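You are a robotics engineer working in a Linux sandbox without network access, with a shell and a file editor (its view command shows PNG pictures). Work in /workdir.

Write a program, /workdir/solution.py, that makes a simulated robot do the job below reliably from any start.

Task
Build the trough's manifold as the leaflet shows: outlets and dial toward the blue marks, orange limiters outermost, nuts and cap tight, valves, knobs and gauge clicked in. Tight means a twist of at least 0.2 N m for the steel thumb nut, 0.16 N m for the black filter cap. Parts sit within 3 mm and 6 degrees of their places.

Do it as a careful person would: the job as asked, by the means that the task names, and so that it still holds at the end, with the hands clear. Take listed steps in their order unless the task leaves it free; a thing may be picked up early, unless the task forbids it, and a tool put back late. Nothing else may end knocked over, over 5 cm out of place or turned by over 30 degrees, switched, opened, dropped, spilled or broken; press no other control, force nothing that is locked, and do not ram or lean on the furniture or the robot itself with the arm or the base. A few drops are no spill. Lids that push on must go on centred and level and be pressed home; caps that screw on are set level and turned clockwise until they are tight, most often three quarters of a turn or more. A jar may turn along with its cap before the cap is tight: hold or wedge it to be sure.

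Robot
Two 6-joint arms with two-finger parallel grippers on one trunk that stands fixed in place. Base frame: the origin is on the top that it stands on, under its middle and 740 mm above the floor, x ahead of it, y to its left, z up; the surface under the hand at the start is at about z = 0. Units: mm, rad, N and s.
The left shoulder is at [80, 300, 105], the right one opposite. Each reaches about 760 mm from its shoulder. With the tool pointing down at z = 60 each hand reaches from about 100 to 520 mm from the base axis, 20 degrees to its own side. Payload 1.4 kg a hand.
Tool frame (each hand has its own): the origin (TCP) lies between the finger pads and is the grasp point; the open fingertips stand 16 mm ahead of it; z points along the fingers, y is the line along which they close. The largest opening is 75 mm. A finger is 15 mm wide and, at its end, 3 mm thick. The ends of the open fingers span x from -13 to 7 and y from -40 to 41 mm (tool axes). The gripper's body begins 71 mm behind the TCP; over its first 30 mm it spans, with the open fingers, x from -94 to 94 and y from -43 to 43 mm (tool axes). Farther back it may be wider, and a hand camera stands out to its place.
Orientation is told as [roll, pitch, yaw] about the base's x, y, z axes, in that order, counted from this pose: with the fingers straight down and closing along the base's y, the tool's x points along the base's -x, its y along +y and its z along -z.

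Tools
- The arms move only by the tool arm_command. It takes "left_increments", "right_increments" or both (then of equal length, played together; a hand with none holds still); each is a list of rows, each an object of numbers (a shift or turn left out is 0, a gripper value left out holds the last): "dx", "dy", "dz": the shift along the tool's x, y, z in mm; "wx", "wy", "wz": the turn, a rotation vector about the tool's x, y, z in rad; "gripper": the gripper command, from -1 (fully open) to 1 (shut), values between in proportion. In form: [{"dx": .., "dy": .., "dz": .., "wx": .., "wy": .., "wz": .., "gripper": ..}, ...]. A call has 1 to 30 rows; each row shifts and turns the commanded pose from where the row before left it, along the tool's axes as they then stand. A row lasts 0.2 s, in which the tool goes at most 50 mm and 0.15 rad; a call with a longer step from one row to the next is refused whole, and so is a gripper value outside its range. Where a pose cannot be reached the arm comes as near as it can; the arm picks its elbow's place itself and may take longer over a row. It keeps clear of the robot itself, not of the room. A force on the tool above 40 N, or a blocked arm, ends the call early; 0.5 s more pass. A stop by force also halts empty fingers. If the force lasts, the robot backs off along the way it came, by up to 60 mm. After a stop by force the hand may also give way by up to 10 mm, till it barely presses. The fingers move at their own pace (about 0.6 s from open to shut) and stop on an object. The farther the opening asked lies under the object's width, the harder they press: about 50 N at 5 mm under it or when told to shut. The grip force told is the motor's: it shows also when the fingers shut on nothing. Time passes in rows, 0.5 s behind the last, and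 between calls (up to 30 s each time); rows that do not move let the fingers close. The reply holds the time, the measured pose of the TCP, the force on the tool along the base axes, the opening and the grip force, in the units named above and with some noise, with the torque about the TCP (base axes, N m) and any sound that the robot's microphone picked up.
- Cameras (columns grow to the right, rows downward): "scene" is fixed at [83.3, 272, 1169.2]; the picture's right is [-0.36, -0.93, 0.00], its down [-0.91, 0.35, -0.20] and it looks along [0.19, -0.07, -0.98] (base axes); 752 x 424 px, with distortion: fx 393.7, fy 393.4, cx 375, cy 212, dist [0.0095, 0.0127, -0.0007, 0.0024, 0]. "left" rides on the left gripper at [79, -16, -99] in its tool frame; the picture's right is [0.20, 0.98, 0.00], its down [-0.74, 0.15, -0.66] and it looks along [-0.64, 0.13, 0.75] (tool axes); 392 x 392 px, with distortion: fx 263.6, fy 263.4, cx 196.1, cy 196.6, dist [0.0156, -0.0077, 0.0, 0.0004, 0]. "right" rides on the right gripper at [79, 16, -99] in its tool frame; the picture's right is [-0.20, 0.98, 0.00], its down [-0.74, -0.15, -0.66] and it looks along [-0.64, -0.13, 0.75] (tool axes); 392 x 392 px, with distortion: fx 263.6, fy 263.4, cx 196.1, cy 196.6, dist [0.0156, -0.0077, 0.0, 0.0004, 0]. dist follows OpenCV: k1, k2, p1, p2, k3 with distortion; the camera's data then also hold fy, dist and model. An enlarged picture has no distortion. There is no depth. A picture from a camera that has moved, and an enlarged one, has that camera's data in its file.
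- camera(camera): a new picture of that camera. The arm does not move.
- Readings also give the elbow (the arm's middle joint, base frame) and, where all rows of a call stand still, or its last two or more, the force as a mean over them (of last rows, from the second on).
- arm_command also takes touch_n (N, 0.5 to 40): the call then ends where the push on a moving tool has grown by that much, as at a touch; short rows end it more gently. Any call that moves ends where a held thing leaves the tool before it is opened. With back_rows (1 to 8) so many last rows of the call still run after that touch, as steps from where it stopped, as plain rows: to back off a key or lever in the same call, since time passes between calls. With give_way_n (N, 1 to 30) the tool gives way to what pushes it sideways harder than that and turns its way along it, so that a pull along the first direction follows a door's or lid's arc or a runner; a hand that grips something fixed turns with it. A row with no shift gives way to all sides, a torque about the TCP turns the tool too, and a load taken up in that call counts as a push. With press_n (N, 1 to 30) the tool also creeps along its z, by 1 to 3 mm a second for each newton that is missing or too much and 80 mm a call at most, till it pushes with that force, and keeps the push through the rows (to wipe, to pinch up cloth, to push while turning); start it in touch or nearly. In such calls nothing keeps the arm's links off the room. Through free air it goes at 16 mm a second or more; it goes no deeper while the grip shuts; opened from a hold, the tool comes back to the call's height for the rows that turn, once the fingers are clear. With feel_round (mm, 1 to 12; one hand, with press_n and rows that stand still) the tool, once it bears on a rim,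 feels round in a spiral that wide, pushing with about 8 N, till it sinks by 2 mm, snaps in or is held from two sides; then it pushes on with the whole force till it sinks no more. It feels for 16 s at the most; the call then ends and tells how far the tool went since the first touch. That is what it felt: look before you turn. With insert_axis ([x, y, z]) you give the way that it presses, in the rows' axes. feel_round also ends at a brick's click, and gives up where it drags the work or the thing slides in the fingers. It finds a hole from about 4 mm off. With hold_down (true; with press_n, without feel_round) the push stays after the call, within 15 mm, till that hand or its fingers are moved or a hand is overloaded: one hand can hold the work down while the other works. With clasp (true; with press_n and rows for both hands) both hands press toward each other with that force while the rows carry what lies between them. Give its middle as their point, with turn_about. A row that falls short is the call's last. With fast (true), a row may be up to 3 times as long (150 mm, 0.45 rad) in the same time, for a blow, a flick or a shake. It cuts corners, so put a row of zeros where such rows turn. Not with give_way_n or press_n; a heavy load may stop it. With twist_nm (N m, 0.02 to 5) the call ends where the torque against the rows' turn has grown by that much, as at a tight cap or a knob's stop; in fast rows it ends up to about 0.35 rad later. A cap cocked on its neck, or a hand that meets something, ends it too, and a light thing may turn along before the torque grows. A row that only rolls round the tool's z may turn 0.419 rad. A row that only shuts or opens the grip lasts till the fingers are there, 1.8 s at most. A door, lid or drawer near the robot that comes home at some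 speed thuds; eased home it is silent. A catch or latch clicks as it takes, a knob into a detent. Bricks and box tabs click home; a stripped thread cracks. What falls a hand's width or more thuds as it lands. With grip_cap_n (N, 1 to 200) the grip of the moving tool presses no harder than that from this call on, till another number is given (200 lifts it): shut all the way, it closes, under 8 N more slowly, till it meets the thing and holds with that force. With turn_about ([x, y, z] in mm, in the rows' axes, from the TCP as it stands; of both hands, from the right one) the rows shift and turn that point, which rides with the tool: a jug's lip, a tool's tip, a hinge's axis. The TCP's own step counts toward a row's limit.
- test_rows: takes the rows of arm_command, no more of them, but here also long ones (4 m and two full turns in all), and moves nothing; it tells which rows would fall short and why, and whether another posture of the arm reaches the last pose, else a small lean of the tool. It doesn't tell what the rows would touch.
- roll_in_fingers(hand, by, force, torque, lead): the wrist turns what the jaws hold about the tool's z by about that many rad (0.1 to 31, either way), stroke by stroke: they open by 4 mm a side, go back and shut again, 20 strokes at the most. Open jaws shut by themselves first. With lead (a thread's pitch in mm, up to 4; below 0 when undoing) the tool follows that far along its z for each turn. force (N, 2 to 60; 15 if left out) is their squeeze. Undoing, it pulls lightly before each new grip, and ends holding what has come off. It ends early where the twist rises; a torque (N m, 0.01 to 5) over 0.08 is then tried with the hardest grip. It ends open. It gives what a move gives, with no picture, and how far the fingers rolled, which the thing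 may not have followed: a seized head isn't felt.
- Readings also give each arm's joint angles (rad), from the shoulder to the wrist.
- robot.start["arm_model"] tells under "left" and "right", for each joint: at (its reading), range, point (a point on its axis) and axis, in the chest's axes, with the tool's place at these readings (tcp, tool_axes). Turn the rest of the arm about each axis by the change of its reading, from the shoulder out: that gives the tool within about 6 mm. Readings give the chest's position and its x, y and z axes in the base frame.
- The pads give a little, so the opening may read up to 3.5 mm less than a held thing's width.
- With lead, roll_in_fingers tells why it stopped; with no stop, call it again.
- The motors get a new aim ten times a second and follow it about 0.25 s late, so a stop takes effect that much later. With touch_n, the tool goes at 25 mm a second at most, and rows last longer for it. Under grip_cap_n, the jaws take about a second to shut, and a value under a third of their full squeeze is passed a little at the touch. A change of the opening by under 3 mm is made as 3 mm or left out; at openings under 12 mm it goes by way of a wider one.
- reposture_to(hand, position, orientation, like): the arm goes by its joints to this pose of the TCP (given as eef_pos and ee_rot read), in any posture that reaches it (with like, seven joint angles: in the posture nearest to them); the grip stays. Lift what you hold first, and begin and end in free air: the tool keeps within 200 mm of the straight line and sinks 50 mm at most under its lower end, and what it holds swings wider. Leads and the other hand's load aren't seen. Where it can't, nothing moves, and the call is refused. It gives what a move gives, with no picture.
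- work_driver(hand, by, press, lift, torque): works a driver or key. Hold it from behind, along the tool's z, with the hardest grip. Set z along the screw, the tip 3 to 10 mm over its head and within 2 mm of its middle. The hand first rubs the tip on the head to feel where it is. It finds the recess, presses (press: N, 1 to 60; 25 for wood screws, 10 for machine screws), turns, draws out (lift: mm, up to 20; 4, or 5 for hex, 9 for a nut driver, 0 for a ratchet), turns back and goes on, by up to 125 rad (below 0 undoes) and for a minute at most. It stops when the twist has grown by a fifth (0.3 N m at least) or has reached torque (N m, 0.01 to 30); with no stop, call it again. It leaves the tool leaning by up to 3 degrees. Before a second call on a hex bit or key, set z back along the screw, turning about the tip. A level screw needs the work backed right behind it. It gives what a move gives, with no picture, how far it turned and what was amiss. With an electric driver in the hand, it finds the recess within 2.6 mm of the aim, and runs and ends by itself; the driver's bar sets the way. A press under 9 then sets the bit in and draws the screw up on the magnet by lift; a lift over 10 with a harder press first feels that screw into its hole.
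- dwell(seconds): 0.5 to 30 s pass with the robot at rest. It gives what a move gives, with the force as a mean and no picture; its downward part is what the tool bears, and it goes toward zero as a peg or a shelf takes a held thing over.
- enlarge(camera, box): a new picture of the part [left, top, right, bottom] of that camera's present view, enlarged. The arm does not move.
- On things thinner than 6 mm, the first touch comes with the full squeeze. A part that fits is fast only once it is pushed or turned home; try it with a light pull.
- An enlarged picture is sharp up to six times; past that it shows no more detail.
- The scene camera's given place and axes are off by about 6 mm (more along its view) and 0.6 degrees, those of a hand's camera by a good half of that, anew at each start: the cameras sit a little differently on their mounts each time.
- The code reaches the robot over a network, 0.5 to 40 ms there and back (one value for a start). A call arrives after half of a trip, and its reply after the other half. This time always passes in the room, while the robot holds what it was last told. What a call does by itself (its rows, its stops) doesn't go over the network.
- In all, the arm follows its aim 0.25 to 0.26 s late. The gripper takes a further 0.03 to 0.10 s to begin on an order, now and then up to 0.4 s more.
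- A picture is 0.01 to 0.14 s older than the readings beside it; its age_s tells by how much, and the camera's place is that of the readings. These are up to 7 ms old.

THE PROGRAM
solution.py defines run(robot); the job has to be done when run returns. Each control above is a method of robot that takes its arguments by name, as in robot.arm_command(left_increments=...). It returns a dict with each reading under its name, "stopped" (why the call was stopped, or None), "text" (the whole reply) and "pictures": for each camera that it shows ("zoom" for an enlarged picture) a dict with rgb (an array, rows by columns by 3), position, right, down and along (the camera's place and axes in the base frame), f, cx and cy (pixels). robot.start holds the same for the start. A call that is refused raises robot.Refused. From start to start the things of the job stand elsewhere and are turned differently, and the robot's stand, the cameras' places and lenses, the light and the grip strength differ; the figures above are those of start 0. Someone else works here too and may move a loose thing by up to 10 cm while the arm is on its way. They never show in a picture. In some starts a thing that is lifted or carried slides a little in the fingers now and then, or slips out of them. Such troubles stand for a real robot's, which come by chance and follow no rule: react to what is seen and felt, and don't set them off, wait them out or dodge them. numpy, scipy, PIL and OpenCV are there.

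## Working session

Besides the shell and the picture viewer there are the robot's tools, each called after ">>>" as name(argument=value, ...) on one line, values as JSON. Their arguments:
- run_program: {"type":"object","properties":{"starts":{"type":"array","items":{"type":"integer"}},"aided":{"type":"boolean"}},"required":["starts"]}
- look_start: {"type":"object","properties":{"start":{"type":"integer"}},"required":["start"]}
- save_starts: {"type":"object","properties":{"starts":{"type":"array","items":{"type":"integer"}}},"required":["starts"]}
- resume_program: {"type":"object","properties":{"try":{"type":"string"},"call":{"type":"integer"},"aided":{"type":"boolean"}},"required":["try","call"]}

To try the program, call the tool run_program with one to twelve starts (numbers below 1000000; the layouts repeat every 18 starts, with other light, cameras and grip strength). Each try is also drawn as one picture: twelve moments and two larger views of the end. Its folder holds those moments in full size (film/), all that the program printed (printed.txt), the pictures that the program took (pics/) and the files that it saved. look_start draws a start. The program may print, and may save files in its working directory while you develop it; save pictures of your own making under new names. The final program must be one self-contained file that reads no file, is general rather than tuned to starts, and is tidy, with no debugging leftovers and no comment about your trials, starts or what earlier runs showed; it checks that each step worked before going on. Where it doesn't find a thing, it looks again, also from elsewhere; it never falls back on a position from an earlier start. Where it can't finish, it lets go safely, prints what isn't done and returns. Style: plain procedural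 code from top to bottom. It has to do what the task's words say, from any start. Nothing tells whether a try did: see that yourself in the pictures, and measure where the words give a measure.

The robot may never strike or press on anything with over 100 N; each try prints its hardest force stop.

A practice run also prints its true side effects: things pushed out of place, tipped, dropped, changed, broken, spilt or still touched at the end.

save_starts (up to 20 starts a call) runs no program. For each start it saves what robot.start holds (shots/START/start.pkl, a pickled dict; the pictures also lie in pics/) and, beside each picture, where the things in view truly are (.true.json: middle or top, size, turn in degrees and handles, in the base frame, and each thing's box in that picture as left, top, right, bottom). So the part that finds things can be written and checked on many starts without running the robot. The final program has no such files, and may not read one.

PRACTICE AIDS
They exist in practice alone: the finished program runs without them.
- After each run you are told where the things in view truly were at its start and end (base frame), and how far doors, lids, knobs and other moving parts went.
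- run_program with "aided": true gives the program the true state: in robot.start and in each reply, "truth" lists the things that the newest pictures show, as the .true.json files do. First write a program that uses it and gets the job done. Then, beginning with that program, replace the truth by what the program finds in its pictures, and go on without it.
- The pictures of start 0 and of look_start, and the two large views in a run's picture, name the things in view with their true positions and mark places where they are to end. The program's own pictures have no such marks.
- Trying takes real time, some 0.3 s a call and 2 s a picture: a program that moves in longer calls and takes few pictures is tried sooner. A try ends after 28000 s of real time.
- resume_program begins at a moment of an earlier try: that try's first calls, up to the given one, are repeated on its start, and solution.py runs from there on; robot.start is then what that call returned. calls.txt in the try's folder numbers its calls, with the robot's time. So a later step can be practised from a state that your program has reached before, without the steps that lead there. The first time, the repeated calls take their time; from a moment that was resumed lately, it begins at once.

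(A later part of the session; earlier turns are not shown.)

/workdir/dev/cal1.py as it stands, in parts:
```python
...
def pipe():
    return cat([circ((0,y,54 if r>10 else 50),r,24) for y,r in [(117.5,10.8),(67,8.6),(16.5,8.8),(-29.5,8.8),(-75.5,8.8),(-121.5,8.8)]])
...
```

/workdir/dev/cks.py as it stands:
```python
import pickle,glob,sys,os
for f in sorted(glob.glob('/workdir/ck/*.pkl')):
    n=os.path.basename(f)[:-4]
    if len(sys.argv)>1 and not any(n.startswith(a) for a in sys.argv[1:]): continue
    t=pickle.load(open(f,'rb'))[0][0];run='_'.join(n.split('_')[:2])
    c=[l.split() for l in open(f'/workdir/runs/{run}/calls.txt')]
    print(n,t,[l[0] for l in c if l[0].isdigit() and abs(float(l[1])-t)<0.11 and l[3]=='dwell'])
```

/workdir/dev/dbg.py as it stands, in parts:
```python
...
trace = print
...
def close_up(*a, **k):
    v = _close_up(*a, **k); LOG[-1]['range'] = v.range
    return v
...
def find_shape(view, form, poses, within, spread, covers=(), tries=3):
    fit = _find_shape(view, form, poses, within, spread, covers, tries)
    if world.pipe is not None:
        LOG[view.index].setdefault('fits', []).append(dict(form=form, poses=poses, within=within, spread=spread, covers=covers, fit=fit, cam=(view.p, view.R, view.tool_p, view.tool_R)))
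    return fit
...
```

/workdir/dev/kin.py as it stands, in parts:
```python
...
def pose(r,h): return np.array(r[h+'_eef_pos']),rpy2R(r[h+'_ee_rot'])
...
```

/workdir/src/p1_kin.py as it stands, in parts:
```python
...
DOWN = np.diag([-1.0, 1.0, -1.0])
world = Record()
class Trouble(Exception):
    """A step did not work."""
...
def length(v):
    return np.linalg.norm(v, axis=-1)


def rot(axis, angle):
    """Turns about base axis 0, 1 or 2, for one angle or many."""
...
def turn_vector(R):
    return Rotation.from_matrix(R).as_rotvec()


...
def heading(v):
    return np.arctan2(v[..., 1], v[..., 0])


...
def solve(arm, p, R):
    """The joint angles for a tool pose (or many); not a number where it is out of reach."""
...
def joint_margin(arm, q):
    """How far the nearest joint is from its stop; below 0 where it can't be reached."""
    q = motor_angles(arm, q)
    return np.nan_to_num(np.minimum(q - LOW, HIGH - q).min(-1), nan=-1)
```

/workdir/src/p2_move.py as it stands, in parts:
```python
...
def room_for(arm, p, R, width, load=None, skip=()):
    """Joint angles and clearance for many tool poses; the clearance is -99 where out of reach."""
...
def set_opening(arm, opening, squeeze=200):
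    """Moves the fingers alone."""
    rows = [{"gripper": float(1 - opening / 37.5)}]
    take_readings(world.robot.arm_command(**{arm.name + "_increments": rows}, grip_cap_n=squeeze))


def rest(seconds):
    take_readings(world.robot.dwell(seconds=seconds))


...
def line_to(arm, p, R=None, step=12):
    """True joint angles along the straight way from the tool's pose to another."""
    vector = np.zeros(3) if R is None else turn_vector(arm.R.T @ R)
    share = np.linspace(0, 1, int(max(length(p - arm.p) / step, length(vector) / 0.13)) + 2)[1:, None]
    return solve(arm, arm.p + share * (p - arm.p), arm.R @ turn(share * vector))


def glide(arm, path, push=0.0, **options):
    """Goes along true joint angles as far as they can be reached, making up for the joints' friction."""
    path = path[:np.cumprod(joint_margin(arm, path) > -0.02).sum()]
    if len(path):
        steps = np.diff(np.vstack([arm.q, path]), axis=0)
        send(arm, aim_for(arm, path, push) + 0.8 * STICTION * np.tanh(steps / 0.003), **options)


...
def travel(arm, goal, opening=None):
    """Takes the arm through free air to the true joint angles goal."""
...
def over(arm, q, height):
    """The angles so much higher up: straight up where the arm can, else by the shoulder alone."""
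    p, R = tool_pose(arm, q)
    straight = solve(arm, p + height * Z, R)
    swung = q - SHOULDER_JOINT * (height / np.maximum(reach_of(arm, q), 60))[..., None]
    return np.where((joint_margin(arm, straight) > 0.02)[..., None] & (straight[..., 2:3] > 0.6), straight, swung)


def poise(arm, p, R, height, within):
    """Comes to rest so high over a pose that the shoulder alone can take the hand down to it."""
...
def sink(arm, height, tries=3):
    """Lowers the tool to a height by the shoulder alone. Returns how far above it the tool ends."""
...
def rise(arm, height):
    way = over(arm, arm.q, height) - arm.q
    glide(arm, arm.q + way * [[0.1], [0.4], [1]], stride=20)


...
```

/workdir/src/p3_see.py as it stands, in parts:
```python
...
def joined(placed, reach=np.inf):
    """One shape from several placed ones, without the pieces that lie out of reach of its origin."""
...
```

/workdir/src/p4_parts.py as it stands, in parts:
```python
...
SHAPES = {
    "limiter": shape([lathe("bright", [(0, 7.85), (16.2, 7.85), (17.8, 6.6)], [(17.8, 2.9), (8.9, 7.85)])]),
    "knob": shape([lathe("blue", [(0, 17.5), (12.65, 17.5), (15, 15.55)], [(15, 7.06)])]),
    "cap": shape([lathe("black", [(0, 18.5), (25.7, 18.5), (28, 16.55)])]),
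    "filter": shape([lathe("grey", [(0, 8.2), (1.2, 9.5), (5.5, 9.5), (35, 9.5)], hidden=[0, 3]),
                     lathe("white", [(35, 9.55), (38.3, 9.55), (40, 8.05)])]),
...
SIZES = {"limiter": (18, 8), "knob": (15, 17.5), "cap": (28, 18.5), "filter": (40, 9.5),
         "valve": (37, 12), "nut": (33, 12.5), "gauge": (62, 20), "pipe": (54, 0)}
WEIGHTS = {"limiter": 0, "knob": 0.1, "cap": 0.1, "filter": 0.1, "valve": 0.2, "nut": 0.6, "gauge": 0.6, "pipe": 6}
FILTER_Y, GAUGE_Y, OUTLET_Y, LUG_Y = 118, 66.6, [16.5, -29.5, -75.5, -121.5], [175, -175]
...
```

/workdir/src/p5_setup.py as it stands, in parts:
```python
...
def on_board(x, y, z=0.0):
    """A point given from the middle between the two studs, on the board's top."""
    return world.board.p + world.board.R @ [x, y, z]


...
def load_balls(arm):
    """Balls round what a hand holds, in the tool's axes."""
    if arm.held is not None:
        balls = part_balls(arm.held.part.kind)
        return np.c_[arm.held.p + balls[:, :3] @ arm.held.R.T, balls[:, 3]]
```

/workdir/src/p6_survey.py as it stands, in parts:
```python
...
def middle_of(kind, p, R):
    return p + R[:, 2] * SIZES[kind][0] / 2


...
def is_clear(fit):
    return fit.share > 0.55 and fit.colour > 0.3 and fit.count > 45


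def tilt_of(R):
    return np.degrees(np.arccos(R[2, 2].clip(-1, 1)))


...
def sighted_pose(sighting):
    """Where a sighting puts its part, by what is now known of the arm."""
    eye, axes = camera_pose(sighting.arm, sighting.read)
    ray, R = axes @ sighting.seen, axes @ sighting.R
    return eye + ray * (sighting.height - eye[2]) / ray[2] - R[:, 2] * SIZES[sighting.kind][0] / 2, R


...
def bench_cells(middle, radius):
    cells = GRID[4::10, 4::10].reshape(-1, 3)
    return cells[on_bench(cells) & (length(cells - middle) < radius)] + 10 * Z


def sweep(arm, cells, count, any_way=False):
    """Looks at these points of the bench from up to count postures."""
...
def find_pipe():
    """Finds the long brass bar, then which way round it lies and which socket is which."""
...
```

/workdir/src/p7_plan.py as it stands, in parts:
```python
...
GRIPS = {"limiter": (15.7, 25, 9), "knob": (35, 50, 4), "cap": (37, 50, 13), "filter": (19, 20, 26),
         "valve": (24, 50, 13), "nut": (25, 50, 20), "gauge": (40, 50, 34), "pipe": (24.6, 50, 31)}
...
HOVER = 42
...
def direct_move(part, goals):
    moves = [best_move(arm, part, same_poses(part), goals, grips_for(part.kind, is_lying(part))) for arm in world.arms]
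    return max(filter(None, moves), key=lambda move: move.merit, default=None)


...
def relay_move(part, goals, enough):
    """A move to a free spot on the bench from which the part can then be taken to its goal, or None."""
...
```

```bash
cd /workdir
cat > src/p8_handle.py <<'E'


# ---------------------------------------------------------------- taking parts

def levelled(R):
    """A lying part's axes, turned about its z so that its x points down."""
    return R @ rot(2, heading(-R[2]))


def note_rest(part, p, R):
    """Keeps where a part rests on the bench."""
    if part.kind == "pipe":
        R = rot(2, heading(R[:, 0]))
    elif abs(R[2, 2]) > 0.95 and part.kind != "gauge":
        R = np.eye(3) if R[2, 2] > 0 else DOWN
    elif abs(R[2, 2]) < 0.8:
        R = levelled(R)
    part.p, part.R = p, R


def close_up_of(arm, kind, p, R, spare):
    if kind == "pipe":
        return close_up(arm, p + R @ [0, OUTLET_Y[0], 40], 110)
    return close_up(arm, middle_of(kind, p, R), length(SIZES[kind]) / 2 + spare)


def seen_at(arm, kind, p, R, within=8, covers=(), height_doubt=1.5):
    """The fit of a part in a close-up of the pose at which it is expected."""
    view = close_up_of(arm, kind, p, R, 6 + within)
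    tilt = 0.012 if abs(R[2, 2]) > 0.95 else 0.04
    fit = find_shape(view, SHAPES[kind], [(p, R)], within, [6, 6, height_doubt, tilt, tilt, 0.1], covers)
    trace("  see", kind, fit.p - p, round(fit.share, 2), round(fit.colour, 2), round(fit.count))
    return fit


def search(part):
    """Finds a part that is not where it was, first near that place, then all over the bench."""
    last, part.p = part.last if part.p is None else part.p, None
    part.last = last
    if part.kind == "pipe":
        world.photos = []
        for arm in world.arms:
            sweep(arm, bench_cells(last, 260), 4)
        return find_pipe()
    arms = sorted(world.arms, key=lambda arm: length(arm.base - last))
    for arm, radius, count in [(arms[0], 130, 2), (arms[0], 220, 4), (arms[1], 220, 3),
                               (arms[0], 2000, 12), (arms[1], 2000, 12)]:
        world.sightings = []
        sweep(arm, bench_cells(last, radius), count, part)
        for sighting in sorted(world.sightings, key=lambda s: -s.weight):
            p, R = sighted_pose(sighting)
            if sighting.kind == part.kind and not is_known(middle_of(part.kind, p, R)):
                trace("  found", part.kind, p, sighting.tilt)
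                return note_rest(part, p, R)
    raise Trouble("a %s is lost" % part.kind)


def gripped(pose, grip):
    """The tool's pose for a grip on a part at a pose."""
    return pose[0] + pose[1] @ grip.p, pose[1] @ grip.R


def come_near(arm, p, R, opening=None):
    """Takes the hand to a little way before a pose, from where its camera sees what lies there."""
    backs = np.array([p - back * R[:, 2] + lift * Z for back, lift in ((42, 4), (30, 16), (15, 30))])
    q, gap = room_for(arm, backs, R, max(arm.width, opening or 0), load_balls(arm))
    q = q[(gap > 3) & (joint_margin(arm, q) > 0.01)]
    travel(arm, q[0] if len(q) else over(arm, solve(arm, p, R), HOVER), opening)
    rest(0.5)


def close_on(arm, part, p, R, width):
    """Comes down to a pose and shuts the fingers on a part of that width."""
    poise(arm, p, R, 8, 2)
    sink(arm, p[2])
    set_opening(arm, 0, GRIPS[part.kind][1])
    trace("  gripped", part.kind, (arm.p - p) @ R, arm.width, world.reply[arm.name + "_grip_force"])
    if abs(arm.width + 1.5 - width) > 4:
        raise Trouble("the fingers missed the %s" % part.kind)


def take(part, move):
    """Looks at a part from near by, grips it and lifts it."""
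    arm, grip = move.arm, move.grip
    come_near(arm, *gripped(move.start, grip), grip.width + 16)
    fit = seen_at(arm, part.kind, part.p, part.R)
    if not is_clear(fit):
        search(part)
        raise Trouble("the %s was not where it had been" % part.kind)
    before = part.R
    note_rest(part, fit.p, fit.R)
    start = part.p, part.R @ before.T @ move.start[1]
    close_on(arm, part, *gripped(start, grip), grip.width)
    arm.held = Record(part=part, p=(start[0] - arm.p) @ arm.R, R=arm.R.T @ start[1], width=arm.width)
    part.last, part.p = part.p, None
    rise(arm, HOVER)
    rest(0.5)
    measure_held(arm)


def held_pose(arm):
    return arm.p + arm.R @ arm.held.p, arm.R @ arm.held.R


def hand_pose(arm, p, R):
    """The tool's pose that puts the held part at a pose."""
    R = R @ arm.held.R.T
    return p - R @ arm.held.p, R


def is_empty(arm):
    return arm.width < 0.5 * arm.held.width


def measure_held(arm):
    """Sees how the part sits in the fingers, in which it may have slid or turned."""
    held, kind = arm.held, arm.held.part.kind
    if is_empty(arm):
        raise Trouble("the %s slipped out of the fingers" % kind)
    view = close_up_of(arm, kind, *held_pose(arm), 12)
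    view.p, view.R = (view.p - view.tool_p) @ view.tool_R, view.tool_R.T @ view.R
    view.tool_p, view.tool_R = np.zeros(3), np.eye(3)
    spread = [3, 3, 3, 0.03, 0.06, 0.03]
    fit = find_shape(view, SHAPES[kind], [(held.p, held.R)], 6, spread)
    if fit.share < 0.7:
        turns = rot(1, np.arange(-0.6, 0.61, 0.15))
        slid = find_shape(view, SHAPES[kind], [(12 * Z + T @ (held.p - 12 * Z), T @ held.R) for T in turns], 14, spread)
        fit = slid if slid.share > fit.share + 0.08 else fit
    trace("  held", fit.p - held.p, (turn_vector(fit.R @ held.R.T) * 1000).round(), round(fit.share, 2), round(fit.count), arm.width)
    if fit.share < 0.45:
        raise Trouble("the %s sits badly in the fingers" % kind)
    held.p, held.R = fit.p, fit.R


# ---------------------------------------------------------------- setting parts down

def let_go(arm, spare=11):
    """Opens the fingers a little and goes up."""
    if arm.held:
        part = arm.held.part
        part.p, part.R = held_pose(arm)
    set_opening(arm, min(arm.width + spare, 75))
    arm.held = None
    rise(arm, HOVER)
    rest(0.5)


def lay_down(arm, p, R):
    """Sets the held part on the bench."""
    part = arm.held.part
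    travel(arm, over(arm, solve(arm, *hand_pose(arm, p, R)), HOVER))
    rest(0.5)
    measure_held(arm)
    hand_p, hand_R = hand_pose(arm, p, R)
    poise(arm, hand_p, hand_R, 8, 5)
    sink(arm, hand_p[2] - 1.5, tries=2)
    let_go(arm, 15)
    note_rest(part, np.r_[part.p[:2], p[2]], part.R)


def fetch(parts, goals):
    """Gets one of these parts into a hand that can take it to one of the goals. Returns that move."""
    for part in parts:
        if part.p is None:
            search(part)
    for _ in range(4):
        move, final = best_of(direct_move(part, goals) for part in parts), True
        if move is None or move.merit < 1.5:
            relay = best_of(relay_move(part, goals, 2.0) for part in ([move.part] if move else parts))
            if relay and (move is None or relay.merit > move.merit + 0.3):
                move, final = relay, False
        if move is None:
            break
        trace(move.part.kind, move.arm.name, round(move.merit, 1), "final" if final else "relay", move.part.p,
              round(tilt_of(-move.start[1] @ move.grip.R)), round(tilt_of(-move.goal[1] @ move.grip.R)), world.reply["t"])
        take(move.part, move)
        if final:
            return move
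        lay_down(move.arm, *move.goal)
    raise Trouble("no hand can take the %s to its place" % parts[0].kind)


# ---------------------------------------------------------------- setting parts in

def assembly(with_board=False):
    """All that has been set on the board and can be seen, as (shape, p, R)."""
    built = [(SHAPES[part.kind], part.p, part.R) for part in world.parts if part.placed and part.kind != "limiter"]
    return built + [(SHAPES["board"], world.board.p, world.board.R)] * with_board


def site_at(y, z):
    """A point on the line through the studs, with the shape of the things round it."""
    point, R = on_board(0, y, z), world.board.R
    things = assembly(with_board=y in LUG_Y or not world.pipe.placed)
    form = joined([(form, (p - point) @ R, R.T @ axes) for form, p, axes in things], 200)
    return Record(form=form, p=point, R=R, expected=point, doubt=5, radius=52, feet=np.zeros((1, 3)))


def measure_site(arm, site):
    """Corrects a site's pose by a close-up, so that it agrees with where this hand is taken to be."""
    view = close_up(arm, site.p, site.radius)
    covers = [] if arm.held is None else [(SHAPES[arm.held.part.kind], *held_pose(arm))]
    spread = [site.doubt, site.doubt, min(site.doubt, 2), 0.005, 0.005, 0.007]
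    fit = find_shape(view, site.form, [(site.expected, world.board.R)], 2 * site.doubt, spread, covers)
    trace("  site", fit.p - site.p, (turn_vector(fit.R @ site.R.T) * 1000).round(), round(fit.share, 2), round(fit.count))
    if fit.share > 0.45 and fit.count > 30:
        site.p, site.R = fit.p, fit.R
        if site.doubt > 1:
            site.expected, site.doubt = fit.p, 1
    elif site.doubt > 1:
        world.board.in_doubt = True
        raise Trouble("the board is not where it had been")


def depths_in(arm, site):
    """How far each foot of the held part has gone below a site."""
    p, R = held_pose(arm)
    return (site.p - p + site.feet @ (site.R - R).T)[:, 2]


def rock(arm):
    """Turns the held pipe to and fro about the upright, so that a lug that bears on its stud slips over it."""
    turns = rot(2, 0.09 * np.sin(np.arange(1, 25) * np.pi / 6) * np.linspace(0.6, 1, 24))
    glide(arm, solve(arm, arm.p, turns @ arm.R), push=0.7 * WEIGHTS["pipe"])


def set_in(arm, site, R, depth):
    """Lowers the held part by about depth into a site, and tries anew where it stays on the rim."""
    come_near(arm, *hand_pose(arm, site.p, R))
    entry = min(depth, 6)
    for offset in (0, 0, 2 * X, -2 * X, 2 * Y, -2 * Y):
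        for within in (4, 1):
            measure_held(arm)
            measure_site(arm, site)
            poise(arm, *hand_pose(arm, site.p + offset, site.R @ world.board.R.T @ R), 7, within)
        sink(arm, arm.p[2] + depths_in(arm, site).mean() - entry, tries=2)
        trace("  entry", depths_in(arm, site))
        if len(site.feet) > 1 and depths_in(arm, site).min() < 3.5:
            rock(arm)
            trace("  rocked", depths_in(arm, site))
        if depths_in(arm, site).min() > 3:
            if depth > entry + 1:
                glide(arm, line_to(arm, arm.p + (depths_in(arm, site).mean() - depth) * Z, step=4), push=1, stride=5)
                trace("  depth", depths_in(arm, site))
            if depths_in(arm, site).min() > depth - 6:
                return
        rise(arm, 14 + depths_in(arm, site).max())
    raise Trouble("the %s does not go in" % arm.held.part.kind)
E
cat > src/p9_job.py <<'E'


# ---------------------------------------------------------------- screwing and pressing

def turning_range(arm, part, p, width):
    """The longest run of angles about the upright through which the hand can turn over a point."""
    angles = np.arange(-2.0, 2.01, 0.125) - heading(p - arm.base)
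    q, gap = room_for(arm, p, DOWN @ rot(2, -angles)[::-1][::-1].swapaxes(1, 2), width + 14, skip=[part])
    good = np.r_[False, (gap > 1) & (joint_margin(arm, q) > 0.05), False]
    ends = np.flatnonzero(np.diff(good)).reshape(-1, 2)
    return max((angles[a:b] for a, b in ends), key=len, default=angles[:0])
E
sed -n 1,5p /dev/null
```

```text
(no output)
```

```bash
cd /workdir; ls; wc -l src/*.py dev/*.py
```

```text
ck
dev
pics
runs
shots
solution.py
src
start0
   154 src/p1_kin.py
   291 src/p2_move.py
   330 src/p3_see.py
    59 src/p4_parts.py
    86 src/p5_setup.py
   392 src/p6_survey.py
   142 src/p7_plan.py
   248 src/p8_handle.py
    11 src/p9_job.py
    50 dev/base.py
    73 dev/cal1.py
    26 dev/cal2.py
    34 dev/cal3.py
    46 dev/cal4.py
     7 dev/cks.py
    61 dev/dbg.py
    26 dev/e1.py
    25 dev/e2.py
    17 dev/e3.py
     7 dev/e4.py
    29 dev/e5.py
    45 dev/h.py
    33 dev/kin.py
    15 dev/mont.py
    18 dev/ortho.py
    24 dev/parfit.py
    31 dev/shapefit.py
    41 dev/vis.py
    15 dev/x.py
  2336 total
```

```bash
cd /workdir; cat src/p1_kin.py src/p2_move.py
```

```text
"""Builds the trough's manifold with two arms and their hand cameras.

Units are mm, rad and N. A pose is a place p and a matrix R whose columns are its axes.
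"""
from types import SimpleNamespace as Record

import cv2
import numpy as np
from scipy.optimize import least_squares
from scipy.spatial.transform import Rotation

X, Y, Z = np.eye(3)
DOWN = np.diag([-1.0, 1.0, -1.0])
world = Record()


class Trouble(Exception):
    """A step did not work."""


# ---------------------------------------------------------------- geometry

def unit(v):
    return v / np.maximum(np.linalg.norm(v, axis=-1, keepdims=True), 1e-9)


def length(v):
    return np.linalg.norm(v, axis=-1)


def rot(axis, angle):
    """Turns about base axis 0, 1 or 2, for one angle or many."""
    angle = np.asarray(angle, float)
    R = np.zeros(angle.shape + (3, 3))
    i, j = (axis + 1) % 3, (axis + 2) % 3
    R[..., axis, axis] = 1
    R[..., i, i] = R[..., j, j] = np.cos(angle)
    R[..., j, i] = np.sin(angle)
    R[..., i, j] = -np.sin(angle)
    return R


def turn(vector):
    return Rotation.from_rotvec(vector).as_matrix()


def turn_vector(R):
    return Rotation.from_matrix(R).as_rotvec()


def swing(a, b):
    """The least turn that takes direction a to direction b."""
    return turn(unit(np.cross(a, b)) * np.arccos(np.clip(a @ b, -1, 1)))


def apply(R, v):
    return (R @ np.asarray(v, float)[..., None])[..., 0]


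def wrap(angle):
    return (angle + np.pi) % (2 * np.pi) - np.pi


def heading(v):
    return np.arctan2(v[..., 1], v[..., 0])


# ---------------------------------------------------------------- kinematics

# Joints: base, shoulder, elbow, wrist pitch, wrist yaw, roll.
LOW = np.array([-2.55, -1.5, 0.38, -1.51, -1.5, -2.03])
HIGH = np.array([2.55, 2.02, 3.02, 1.51, 1.5, 2.03])
SHOULDER, UPPER, FORE, WRIST = [20, 0, 105], [0, 0, 264], [-60, 0, 245], [0, 0, 74]
TOOL = np.array([44, 0, 166.3])
MASS = np.array([1.4, 1.0, 0.7, 0.8])
CARRIED_BY = np.array([[1, 1, 1, 1], [1, 1, 1, 1], [0, 1, 1, 1],
                       [0, 0, 1, 1], [0, 0, 0, 1], [0, 0, 0, 1]])

# An arm's errors: 6 joint offsets, 6 sags per N m, the camera's shift and turn on its mount.
ERROR_MEAN = np.r_[np.zeros(6), 0, 0.0005, 0.0025, 0.002, 0.006, 0, np.zeros(6)]
ERROR_SPREAD = np.r_[0.01, 0.01, 0.02, 0.04, 0.04, 0.06, 1e-6, 0.001, 0.002, 0.003, 0.005, 0.005,
                     3, 3, 3, 0.005, 0.005, 0.005]


def chain(arm, q):
    """The joints' places and axes and the tool's pose, for one set of angles or many."""
    q = np.asarray(q, float)
    base = rot(2, q[..., 0])
    upper = base @ rot(1, q[..., 1])
    fore = upper @ rot(1, q[..., 2])
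    wrist = fore @ rot(1, q[..., 3])
    R = wrist @ rot(0, q[..., 4]) @ rot(2, q[..., 5])
    shoulder = arm.base + base @ SHOULDER
    elbow = shoulder + upper @ UPPER
    pitch = elbow + fore @ FORE
    yaw = pitch + wrist @ WRIST
    places = np.stack([arm.base + 0 * yaw, shoulder, elbow, pitch, yaw, yaw], -2)
    across = base[..., 1]
    axes = np.stack([base[..., 2], across, across, across, wrist[..., 0], R[..., 2]], -2)
    return places, axes, yaw + R @ TOOL, R


def tool_pose(arm, q):
    return chain(arm, q)[2:]


def solve(arm, p, R):
    """The joint angles for a tool pose (or many); not a number where it is out of reach."""
    w = p - R @ TOOL - arm.base
    base = heading(w)
    local = rot(2, -base) @ R
    slope = np.arctan2(local[..., 0, 2], local[..., 2, 2]) % (2 * np.pi)
    r = length(w[..., :2]) - SHOULDER[0] - WRIST[2] * np.sin(slope)
    z = w[..., 2] - SHOULDER[2] - WRIST[2] * np.cos(slope)
    a, b = UPPER[2], length(FORE)
    with np.errstate(invalid="ignore"):
        bend = np.arccos((r * r + z * z - a * a - b * b) / (2 * a * b))
    shoulder = np.arctan2(r, z) - np.arctan2(b * np.sin(bend), a + b * np.cos(bend))
    elbow = bend - np.arctan2(FORE[0], FORE[2])
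    return np.stack([base, shoulder, elbow, slope - shoulder - elbow,
                     -np.arcsin(np.clip(local[..., 1, 2], -1, 1)),
                     np.arctan2(local[..., 1, 0], local[..., 1, 1])], -1)


def jacobian(arm, q):
    places, axes, p, _ = chain(arm, q)
    return np.vstack([np.cross(axes, p - places).T, axes.T])


def weight_torques(arm, q):
    places, axes, p, R = chain(arm, q)
    middles = np.stack([places[..., 1:3, :].mean(-2), places[..., 2:4, :].mean(-2),
                        places[..., 4, :], p + R @ [-40, 0, -110]], -2)
    levers = middles[..., None, :, :] - places[..., :, None, :]
    moments = (levers * (CARRIED_BY * MASS)[..., None]).sum(-2)
    return (np.cross(moments, -0.00981 * Z) * axes).sum(-1)


def true_angles(arm, q, errors=None):
    """Where the joints truly stand when the motors read q."""
    errors = arm.errors if errors is None else errors
    return q + errors[:6] + errors[6:12] * weight_torques(arm, q)


def motor_angles(arm, q):
    """What the motors have to read for the joints to stand truly at q."""
    guess = q - (true_angles(arm, q) - q)
    return guess - (true_angles(arm, guess) - q)


def joint_margin(arm, q):
    """How far the nearest joint is from its stop; below 0 where it can't be reached."""
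    q = motor_angles(arm, q)
    return np.nan_to_num(np.minimum(q - LOW, HIGH - q).min(-1), nan=-1)


# ---------------------------------------------------------------- what the arms must not hit

# Balls that fill a finger: x, z, radius, and the gap they should keep.
FINGER_BALLS = np.array([
    [5.5, 14.5, 1.5, 0], [0, 14.5, 1.5, 0], [-6.5, 14.5, 1.5, 0],
    [4.5, 6, 2.5, 0], [-4, 6, 2.5, 0], [-13, 6, 2.5, 1], [4, -2, 3, 0], [-8, -2, 3, 0], [-19, -2, 3, 1],
    [3, -10, 4, 0], [-11, -10, 4, 0], [-25, -10, 4, 2], [1, -22, 6, 1], [-16, -22, 6, 1], [-33, -22, 6, 2],
    [-1, -36, 8, 2], [-22, -36, 8, 2], [-44, -36, 8, 3], [-3, -52, 10, 3], [-30, -52, 10, 3],
    [-58, -52, 10, 3], [-4, -66, 11, 3], [-74, -60, 10, 3], [-89, -64, 10, 3]])
# Balls round the gripper's body and its camera: x, y toward the camera's side, z, radius.
BODY_BALLS = np.array([
    [-22, 22, -84, 30], [-22, -22, -84, 30], [-68, 22, -84, 30], [-68, -22, -84, 30],
    [-44, 0, -120, 42], [-44, 0, -165, 48], [79, 16, -99, 26], [48, 13, -112, 16], [18, 10, -124, 16]])
PARKED = np.array([0, -0.75, 1.75, 1.4, 0, 0])
LEAFLET_FOOT, LEAFLET_LEAN, LEAFLET_HALF = 210, 0.7, 210


def hand_balls(arm, width, load):
    """Middles (in the tool's axes) and radii of the hand and of what it carries."""
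    x, z, radius, gap = FINGER_BALLS.T
    fingers = [np.stack([x, side * (width / 2 + radius), z, radius + gap], 1) for side in (1, -1)]
    balls = np.vstack(fingers + [BODY_BALLS * [1, -arm.side, 1, 1]] + ([] if load is None else [load]))
    return balls[:, :3], balls[:, 3]


def arm_balls(arm, q, width, load=None):
    """Middles and radii of the hand, its load, the forearm and the upper arm."""
    places, _, p, R = chain(arm, q)
    middles, radii = hand_balls(arm, width, load)
    hand = p[..., None, :] + middles @ np.swapaxes(R, -1, -2)
    weights = np.array([[0, 0, 1], [0, .25, .75], [0, .5, .5], [0, .75, .25], [0, 1, 0],
                        [.2, .8, 0], [.4, .6, 0], [.6, .4, 0], [.8, .2, 0], [1, 0, 0]])
    return np.concatenate([hand, weights @ places[..., 1:4, :]], -2), np.r_[radii, [50] * 5, [42] * 5]


def block(a, b, radius, top):
    """An obstacle: all that lies within radius of the stretch a-b, up to a height."""
    return np.r_[a[:2], b[:2], radius, top]


def block_gaps(points, blocks):
    """The distance of each point to the nearest block, or 99 if that is less."""
    flat = points.reshape(-1, 3)
    gap = np.full(len(flat), 99.0)
    x, y, z = np.ascontiguousarray(flat.T)
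    for ax, ay, bx, by, radius, top in blocks:
        dx, dy = bx - ax, by - ay
        near = np.flatnonzero((z < top + 80) & (abs(x - ax - dx / 2) < abs(dx) / 2 + radius + 80)
                              & (abs(y - ay - dy / 2) < abs(dy) / 2 + radius + 80))
        u, v = x[near] - ax, y[near] - ay
        along = np.clip((u * dx + v * dy) / (dx * dx + dy * dy + 1e-9), 0, 1)
        beside, above = np.hypot(u - along * dx, v - along * dy) - radius, z[near] - top
        outside = np.hypot(np.maximum(beside, 0), np.maximum(above, 0))
        gap[near] = np.minimum(gap[near], outside + np.minimum(np.maximum(beside, above), 0))
    return gap.reshape(points.shape[:-1])


def room_gaps(points):
    """The distance of each point to the bench top, the walls and the leaflet."""
    gap = points[..., 2]
    if world.board is None:
        return gap
    x, y, z = np.moveaxis((points - world.board.p * [1, 1, 0]) @ world.board.R, -1, 0)
    before = (LEAFLET_FOOT - 6 + LEAFLET_LEAN * z - x) / np.hypot(1, LEAFLET_LEAN)
    leaflet = np.maximum(np.maximum(before, abs(y - world.leaflet_y) - LEAFLET_HALF - 5), z - 280)
    return np.minimum(np.minimum(gap, leaflet), np.minimum(570 - y, 400 - x))


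def clearance(arm, q, width, load=None, skip=()):
    """The least gap between the arm and anything else, the other arm being parked."""
    middles, radii = arm_balls(arm, q, width, load)
    gaps = np.minimum(room_gaps(middles), block_gaps(middles, obstacles(skip))) - radii
    coarse = np.r_[1, 15, 23, 25, 39, 47:len(radii)]
    hand = coarse[:-10]
    own = length(middles[..., hand, None, :] - middles[..., None, -5:, :]) - radii[hand, None] - radii[-5:]
    other_middles, other_radii = (balls[len(FINGER_BALLS) * 2 - 1:] for balls in arm_balls(arm.other, PARKED, 75))
    other = length(middles[..., coarse, None, :] - other_middles) - radii[coarse, None] - other_radii - 25
    return np.minimum(gaps[..., :-3].min(-1), np.minimum(own.min((-1, -2)), other.min((-1, -2))))


def room_for(arm, p, R, width, load=None, skip=()):
    """Joint angles and clearance for many tool poses; the clearance is -99 where out of reach."""
    q = solve(arm, p, R)
    gap = np.full(len(q), -99.0)
    reached = joint_margin(arm, q) > 0
    if reached.any():
        gap[reached] = clearance(arm, q[reached], width, load, skip)
    return q, gap


# ---------------------------------------------------------------- moving

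STICTION = np.array([0.007, 0.016, 0.015, 0.012, 0.009, 0.008])
STIFFNESS = np.array([80, 80, 80, 10, 10, 10]) * 1000.0
SHOULDER_JOINT = np.eye(6)[1]


def take_readings(reply):
    """Keeps what a reply tells of both arms."""
    for arm in world.arms:
        R = Rotation.from_euler("xyz", reply[arm.name + "_ee_rot"]).as_matrix() @ DOWN
        arm.read = solve(arm, np.array(reply[arm.name + "_eef_pos"]), R)
        arm.width = reply[arm.name + "_grip_width"]
        arm.force = np.array(reply[arm.name + "_contact_force"])
        locate(arm)
    world.reply = reply
    return reply


def locate(arm):
    """Works out where the hand truly is."""
    arm.q = true_angles(arm, arm.read)
    arm.p, arm.R = tool_pose(arm, arm.q)


def rows_between(arm, a, b, stride):
    """Rows that take the command from the motor angles a to b."""
    (pa, pb), (Ra, Rb) = tool_pose(arm, [a, b])
    count = max(length(pb - pa) / stride, length(turn_vector(Ra.T @ Rb)) / 0.14, abs(b - a).max() / 0.2)
    for count in range(int(count) + 1, 999):
        p, R = tool_pose(arm, np.linspace(a, b, count + 1))
        back = np.swapaxes(R[:-1], 1, 2)
        shifts, turns = apply(back, np.diff(p, axis=0)), turn_vector(back @ R[1:])
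        if length(shifts).max() < 49 and length(turns).max() < 0.148:
            return [dict(zip(("dx", "dy", "dz", "wx", "wy", "wz"), map(float, row)))
                    for row in np.hstack([shifts, turns])]


def send(arm, aims, stride=45, opening=None, **options):
    """Leads the motors through the given angles. Returns the reply."""
    rows = []
    for aim in aims:
        rows += rows_between(arm, arm.aim, aim, stride)
        arm.aim = np.array(aim)
    if opening is not None:
        rows[0]["gripper"] = float(1 - opening / 37.5)
    calls = -(-len(rows) // 30)
    for i in range(calls):
        some = rows[i * len(rows) // calls:(i + 1) * len(rows) // calls]
        reply = take_readings(world.robot.arm_command(**{arm.name + "_increments": some}, **options))
        world.heard += reply["text"]
        if reply["stopped"]:
            trace("   stopped:", reply["stopped"])
            arm.aim = arm.read.copy()
            break
    return reply


def set_opening(arm, opening, squeeze=200):
    """Moves the fingers alone."""
    rows = [{"gripper": float(1 - opening / 37.5)}]
    take_readings(world.robot.arm_command(**{arm.name + "_increments": rows}, grip_cap_n=squeeze))


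def rest(seconds):
    take_readings(world.robot.dwell(seconds=seconds))


def aim_for(arm, q, push=0.0):
    """The command that holds the joints truly at q, bearing the load and pushing down with a force."""
    places, axes, p, _ = chain(arm, q)
    push = push - (WEIGHTS[arm.held.part.kind] if arm.held else 0)
    return motor_angles(arm, q) + (np.cross(p[..., None, :] - places, -push * Z) * axes).sum(-1) / STIFFNESS


def line_to(arm, p, R=None, step=12):
    """True joint angles along the straight way from the tool's pose to another."""
    vector = np.zeros(3) if R is None else turn_vector(arm.R.T @ R)
    share = np.linspace(0, 1, int(max(length(p - arm.p) / step, length(vector) / 0.13)) + 2)[1:, None]
    return solve(arm, arm.p + share * (p - arm.p), arm.R @ turn(share * vector))


def glide(arm, path, push=0.0, **options):
    """Goes along true joint angles as far as they can be reached, making up for the joints' friction."""
    path = path[:np.cumprod(joint_margin(arm, path) > -0.02).sum()]
    if len(path):
        steps = np.diff(np.vstack([arm.q, path]), axis=0)
        send(arm, aim_for(arm, path, push) + 0.8 * STICTION * np.tanh(steps / 0.003), **options)


def way_is_clear(arm, stations, width, load):
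    """Whether the joints can run from station to station; near its ends the gap may be smaller."""
    q = np.vstack([np.linspace(a, b, int(abs(b - a).max() / 0.05) + 2)
                   for a, b in zip(stations, stations[1:])])
    if joint_margin(arm, q).min() < -0.03:
        return False
    gap = clearance(arm, q, width, load)
    run = np.r_[0, np.cumsum(length(np.diff(tool_pose(arm, q)[0], axis=0)))]
    needed = np.minimum(gap[0] - 3 + 0.15 * run, gap[-1] - 3 + 0.15 * (run[-1] - run))
    return bool((gap > np.minimum(needed, 22)).all())


def travel(arm, goal, opening=None):
    """Takes the arm through free air to the true joint angles goal."""
    if goal is not PARKED and world.board is not None:
        park(arm.other)
    start, load = arm.q, load_balls(arm)
    width = max(arm.width, opening or 0)

    def raised(q, lift):
        return q - SHOULDER_JOINT * lift / max(length(tool_pose(arm, q)[0][:2] - arm.base[:2]), 200)

    def drawn_in(q):
        return np.r_[q[0], PARKED[1:4], q[4:] * [0.3, 1]]

    ways = [[start, goal]]
    ways += [[start, raised(start, a), raised(goal, b), goal]
             for a, b in ((30, 30), (70, 30), (30, 70), (80, 80), (130, 130), (190, 190))]
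    ways += [[start, raised(start, a), drawn_in(start), drawn_in(goal), raised(goal, b), goal]
             for a in (70, 0) for b in (70, 0)]
    for _ in range(60):
        middle = np.clip((start + goal) / 2 + world.random.normal(0, 0.45, 6), LOW + 0.1, HIGH - 0.1)
        lifts = world.random.uniform(0, 110, 2)
        ways.append([start, raised(start, lifts[0]), middle, raised(goal, lifts[1]), goal])
    for way in ways:
        if way_is_clear(arm, way, width, load):
            reply = send(arm, aim_for(arm, np.array(way[1:])), opening=opening)
            if reply["stopped"]:
                raise Trouble("the arm was stopped on its way")
            return
    raise Trouble("no free way for the %s arm" % arm.name)


def park(arm):
    """Draws the arm in, high over its own base."""
    if abs(arm.q - PARKED).max() > 0.2:
        travel(arm, PARKED)


def settle(arm, q):
    """Goes to the true angles q with a dying shake that frees the joints from their friction.

    Where they then come to rest also tells where the command really is.
    """
    aim = aim_for(arm, q)
    swings = np.linspace(1.7, 0.3, 10) * (-1.0) ** np.arange(10)
    send(arm, [aim], stride=14)
    send(arm, [aim + s * STICTION * [1, 1, -1, 1, 1, 1] for s in swings] + [aim])
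    arm.aim = aim + 0.7 * (arm.q - q)
    trace("  settled", arm.p - tool_pose(arm, q)[0], ((arm.q - q) * 1000).round())


def reach_of(arm, q):
    """How far the tool goes down for one rad of the shoulder."""
    places, axes, p, _ = chain(arm, q)
    return -np.cross(axes[..., 1, :], p - places[..., 1, :])[..., 2]


def over(arm, q, height):
    """The angles so much higher up: straight up where the arm can, else by the shoulder alone."""
    p, R = tool_pose(arm, q)
    straight = solve(arm, p + height * Z, R)
    swung = q - SHOULDER_JOINT * (height / np.maximum(reach_of(arm, q), 60))[..., None]
    return np.where((joint_margin(arm, straight) > 0.02)[..., None] & (straight[..., 2:3] > 0.6), straight, swung)


def poise(arm, p, R, height, within):
    """Comes to rest so high over a pose that the shoulder alone can take the hand down to it."""
    q = solve(arm, p, R)
    if joint_margin(arm, q) < -0.01:
        raise Trouble("a pose is out of reach")
    for attempt in range(4):
        lowered = tool_pose(arm, arm.q + SHOULDER_JOINT * (arm.p[2] - p[2]) / reach_of(arm, q))
        miss = length((lowered[0] - p)[:2]) + 100 * abs(turn_vector(lowered[1] @ R.T)[2])
        if miss < within * (1 + attempt / 4) and abs(arm.p[2] - p[2] - height) < 4:
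            return
        settle(arm, q - SHOULDER_JOINT * height / reach_of(arm, q))


def sink(arm, height, tries=3):
    """Lowers the tool to a height by the shoulder alone. Returns how far above it the tool ends."""
    for attempt in range(tries):
        left = arm.p[2] - height
        if left > 0.7:
            aim = arm.aim + SHOULDER_JOINT * left / reach_of(arm, arm.q)
            aim[1] += 0 if attempt else aim_for(arm, arm.q)[1] - arm.aim[1] + 0.8 * STICTION[1]
            send(arm, [aim], stride=5)
    return arm.p[2] - height


def rise(arm, height):
    way = over(arm, arm.q, height) - arm.q
    glide(arm, arm.q + way * [[0.1], [0.4], [1]], stride=20)


def push_down(arm, q, force):
    """Presses down, or pulls up, with a force on what the hand touches at the true angles q."""
    aim = aim_for(arm, q, force)
    send(arm, [aim + 0.8 * STICTION * np.tanh((aim - aim_for(arm, q)) / STICTION)], stride=10)
```

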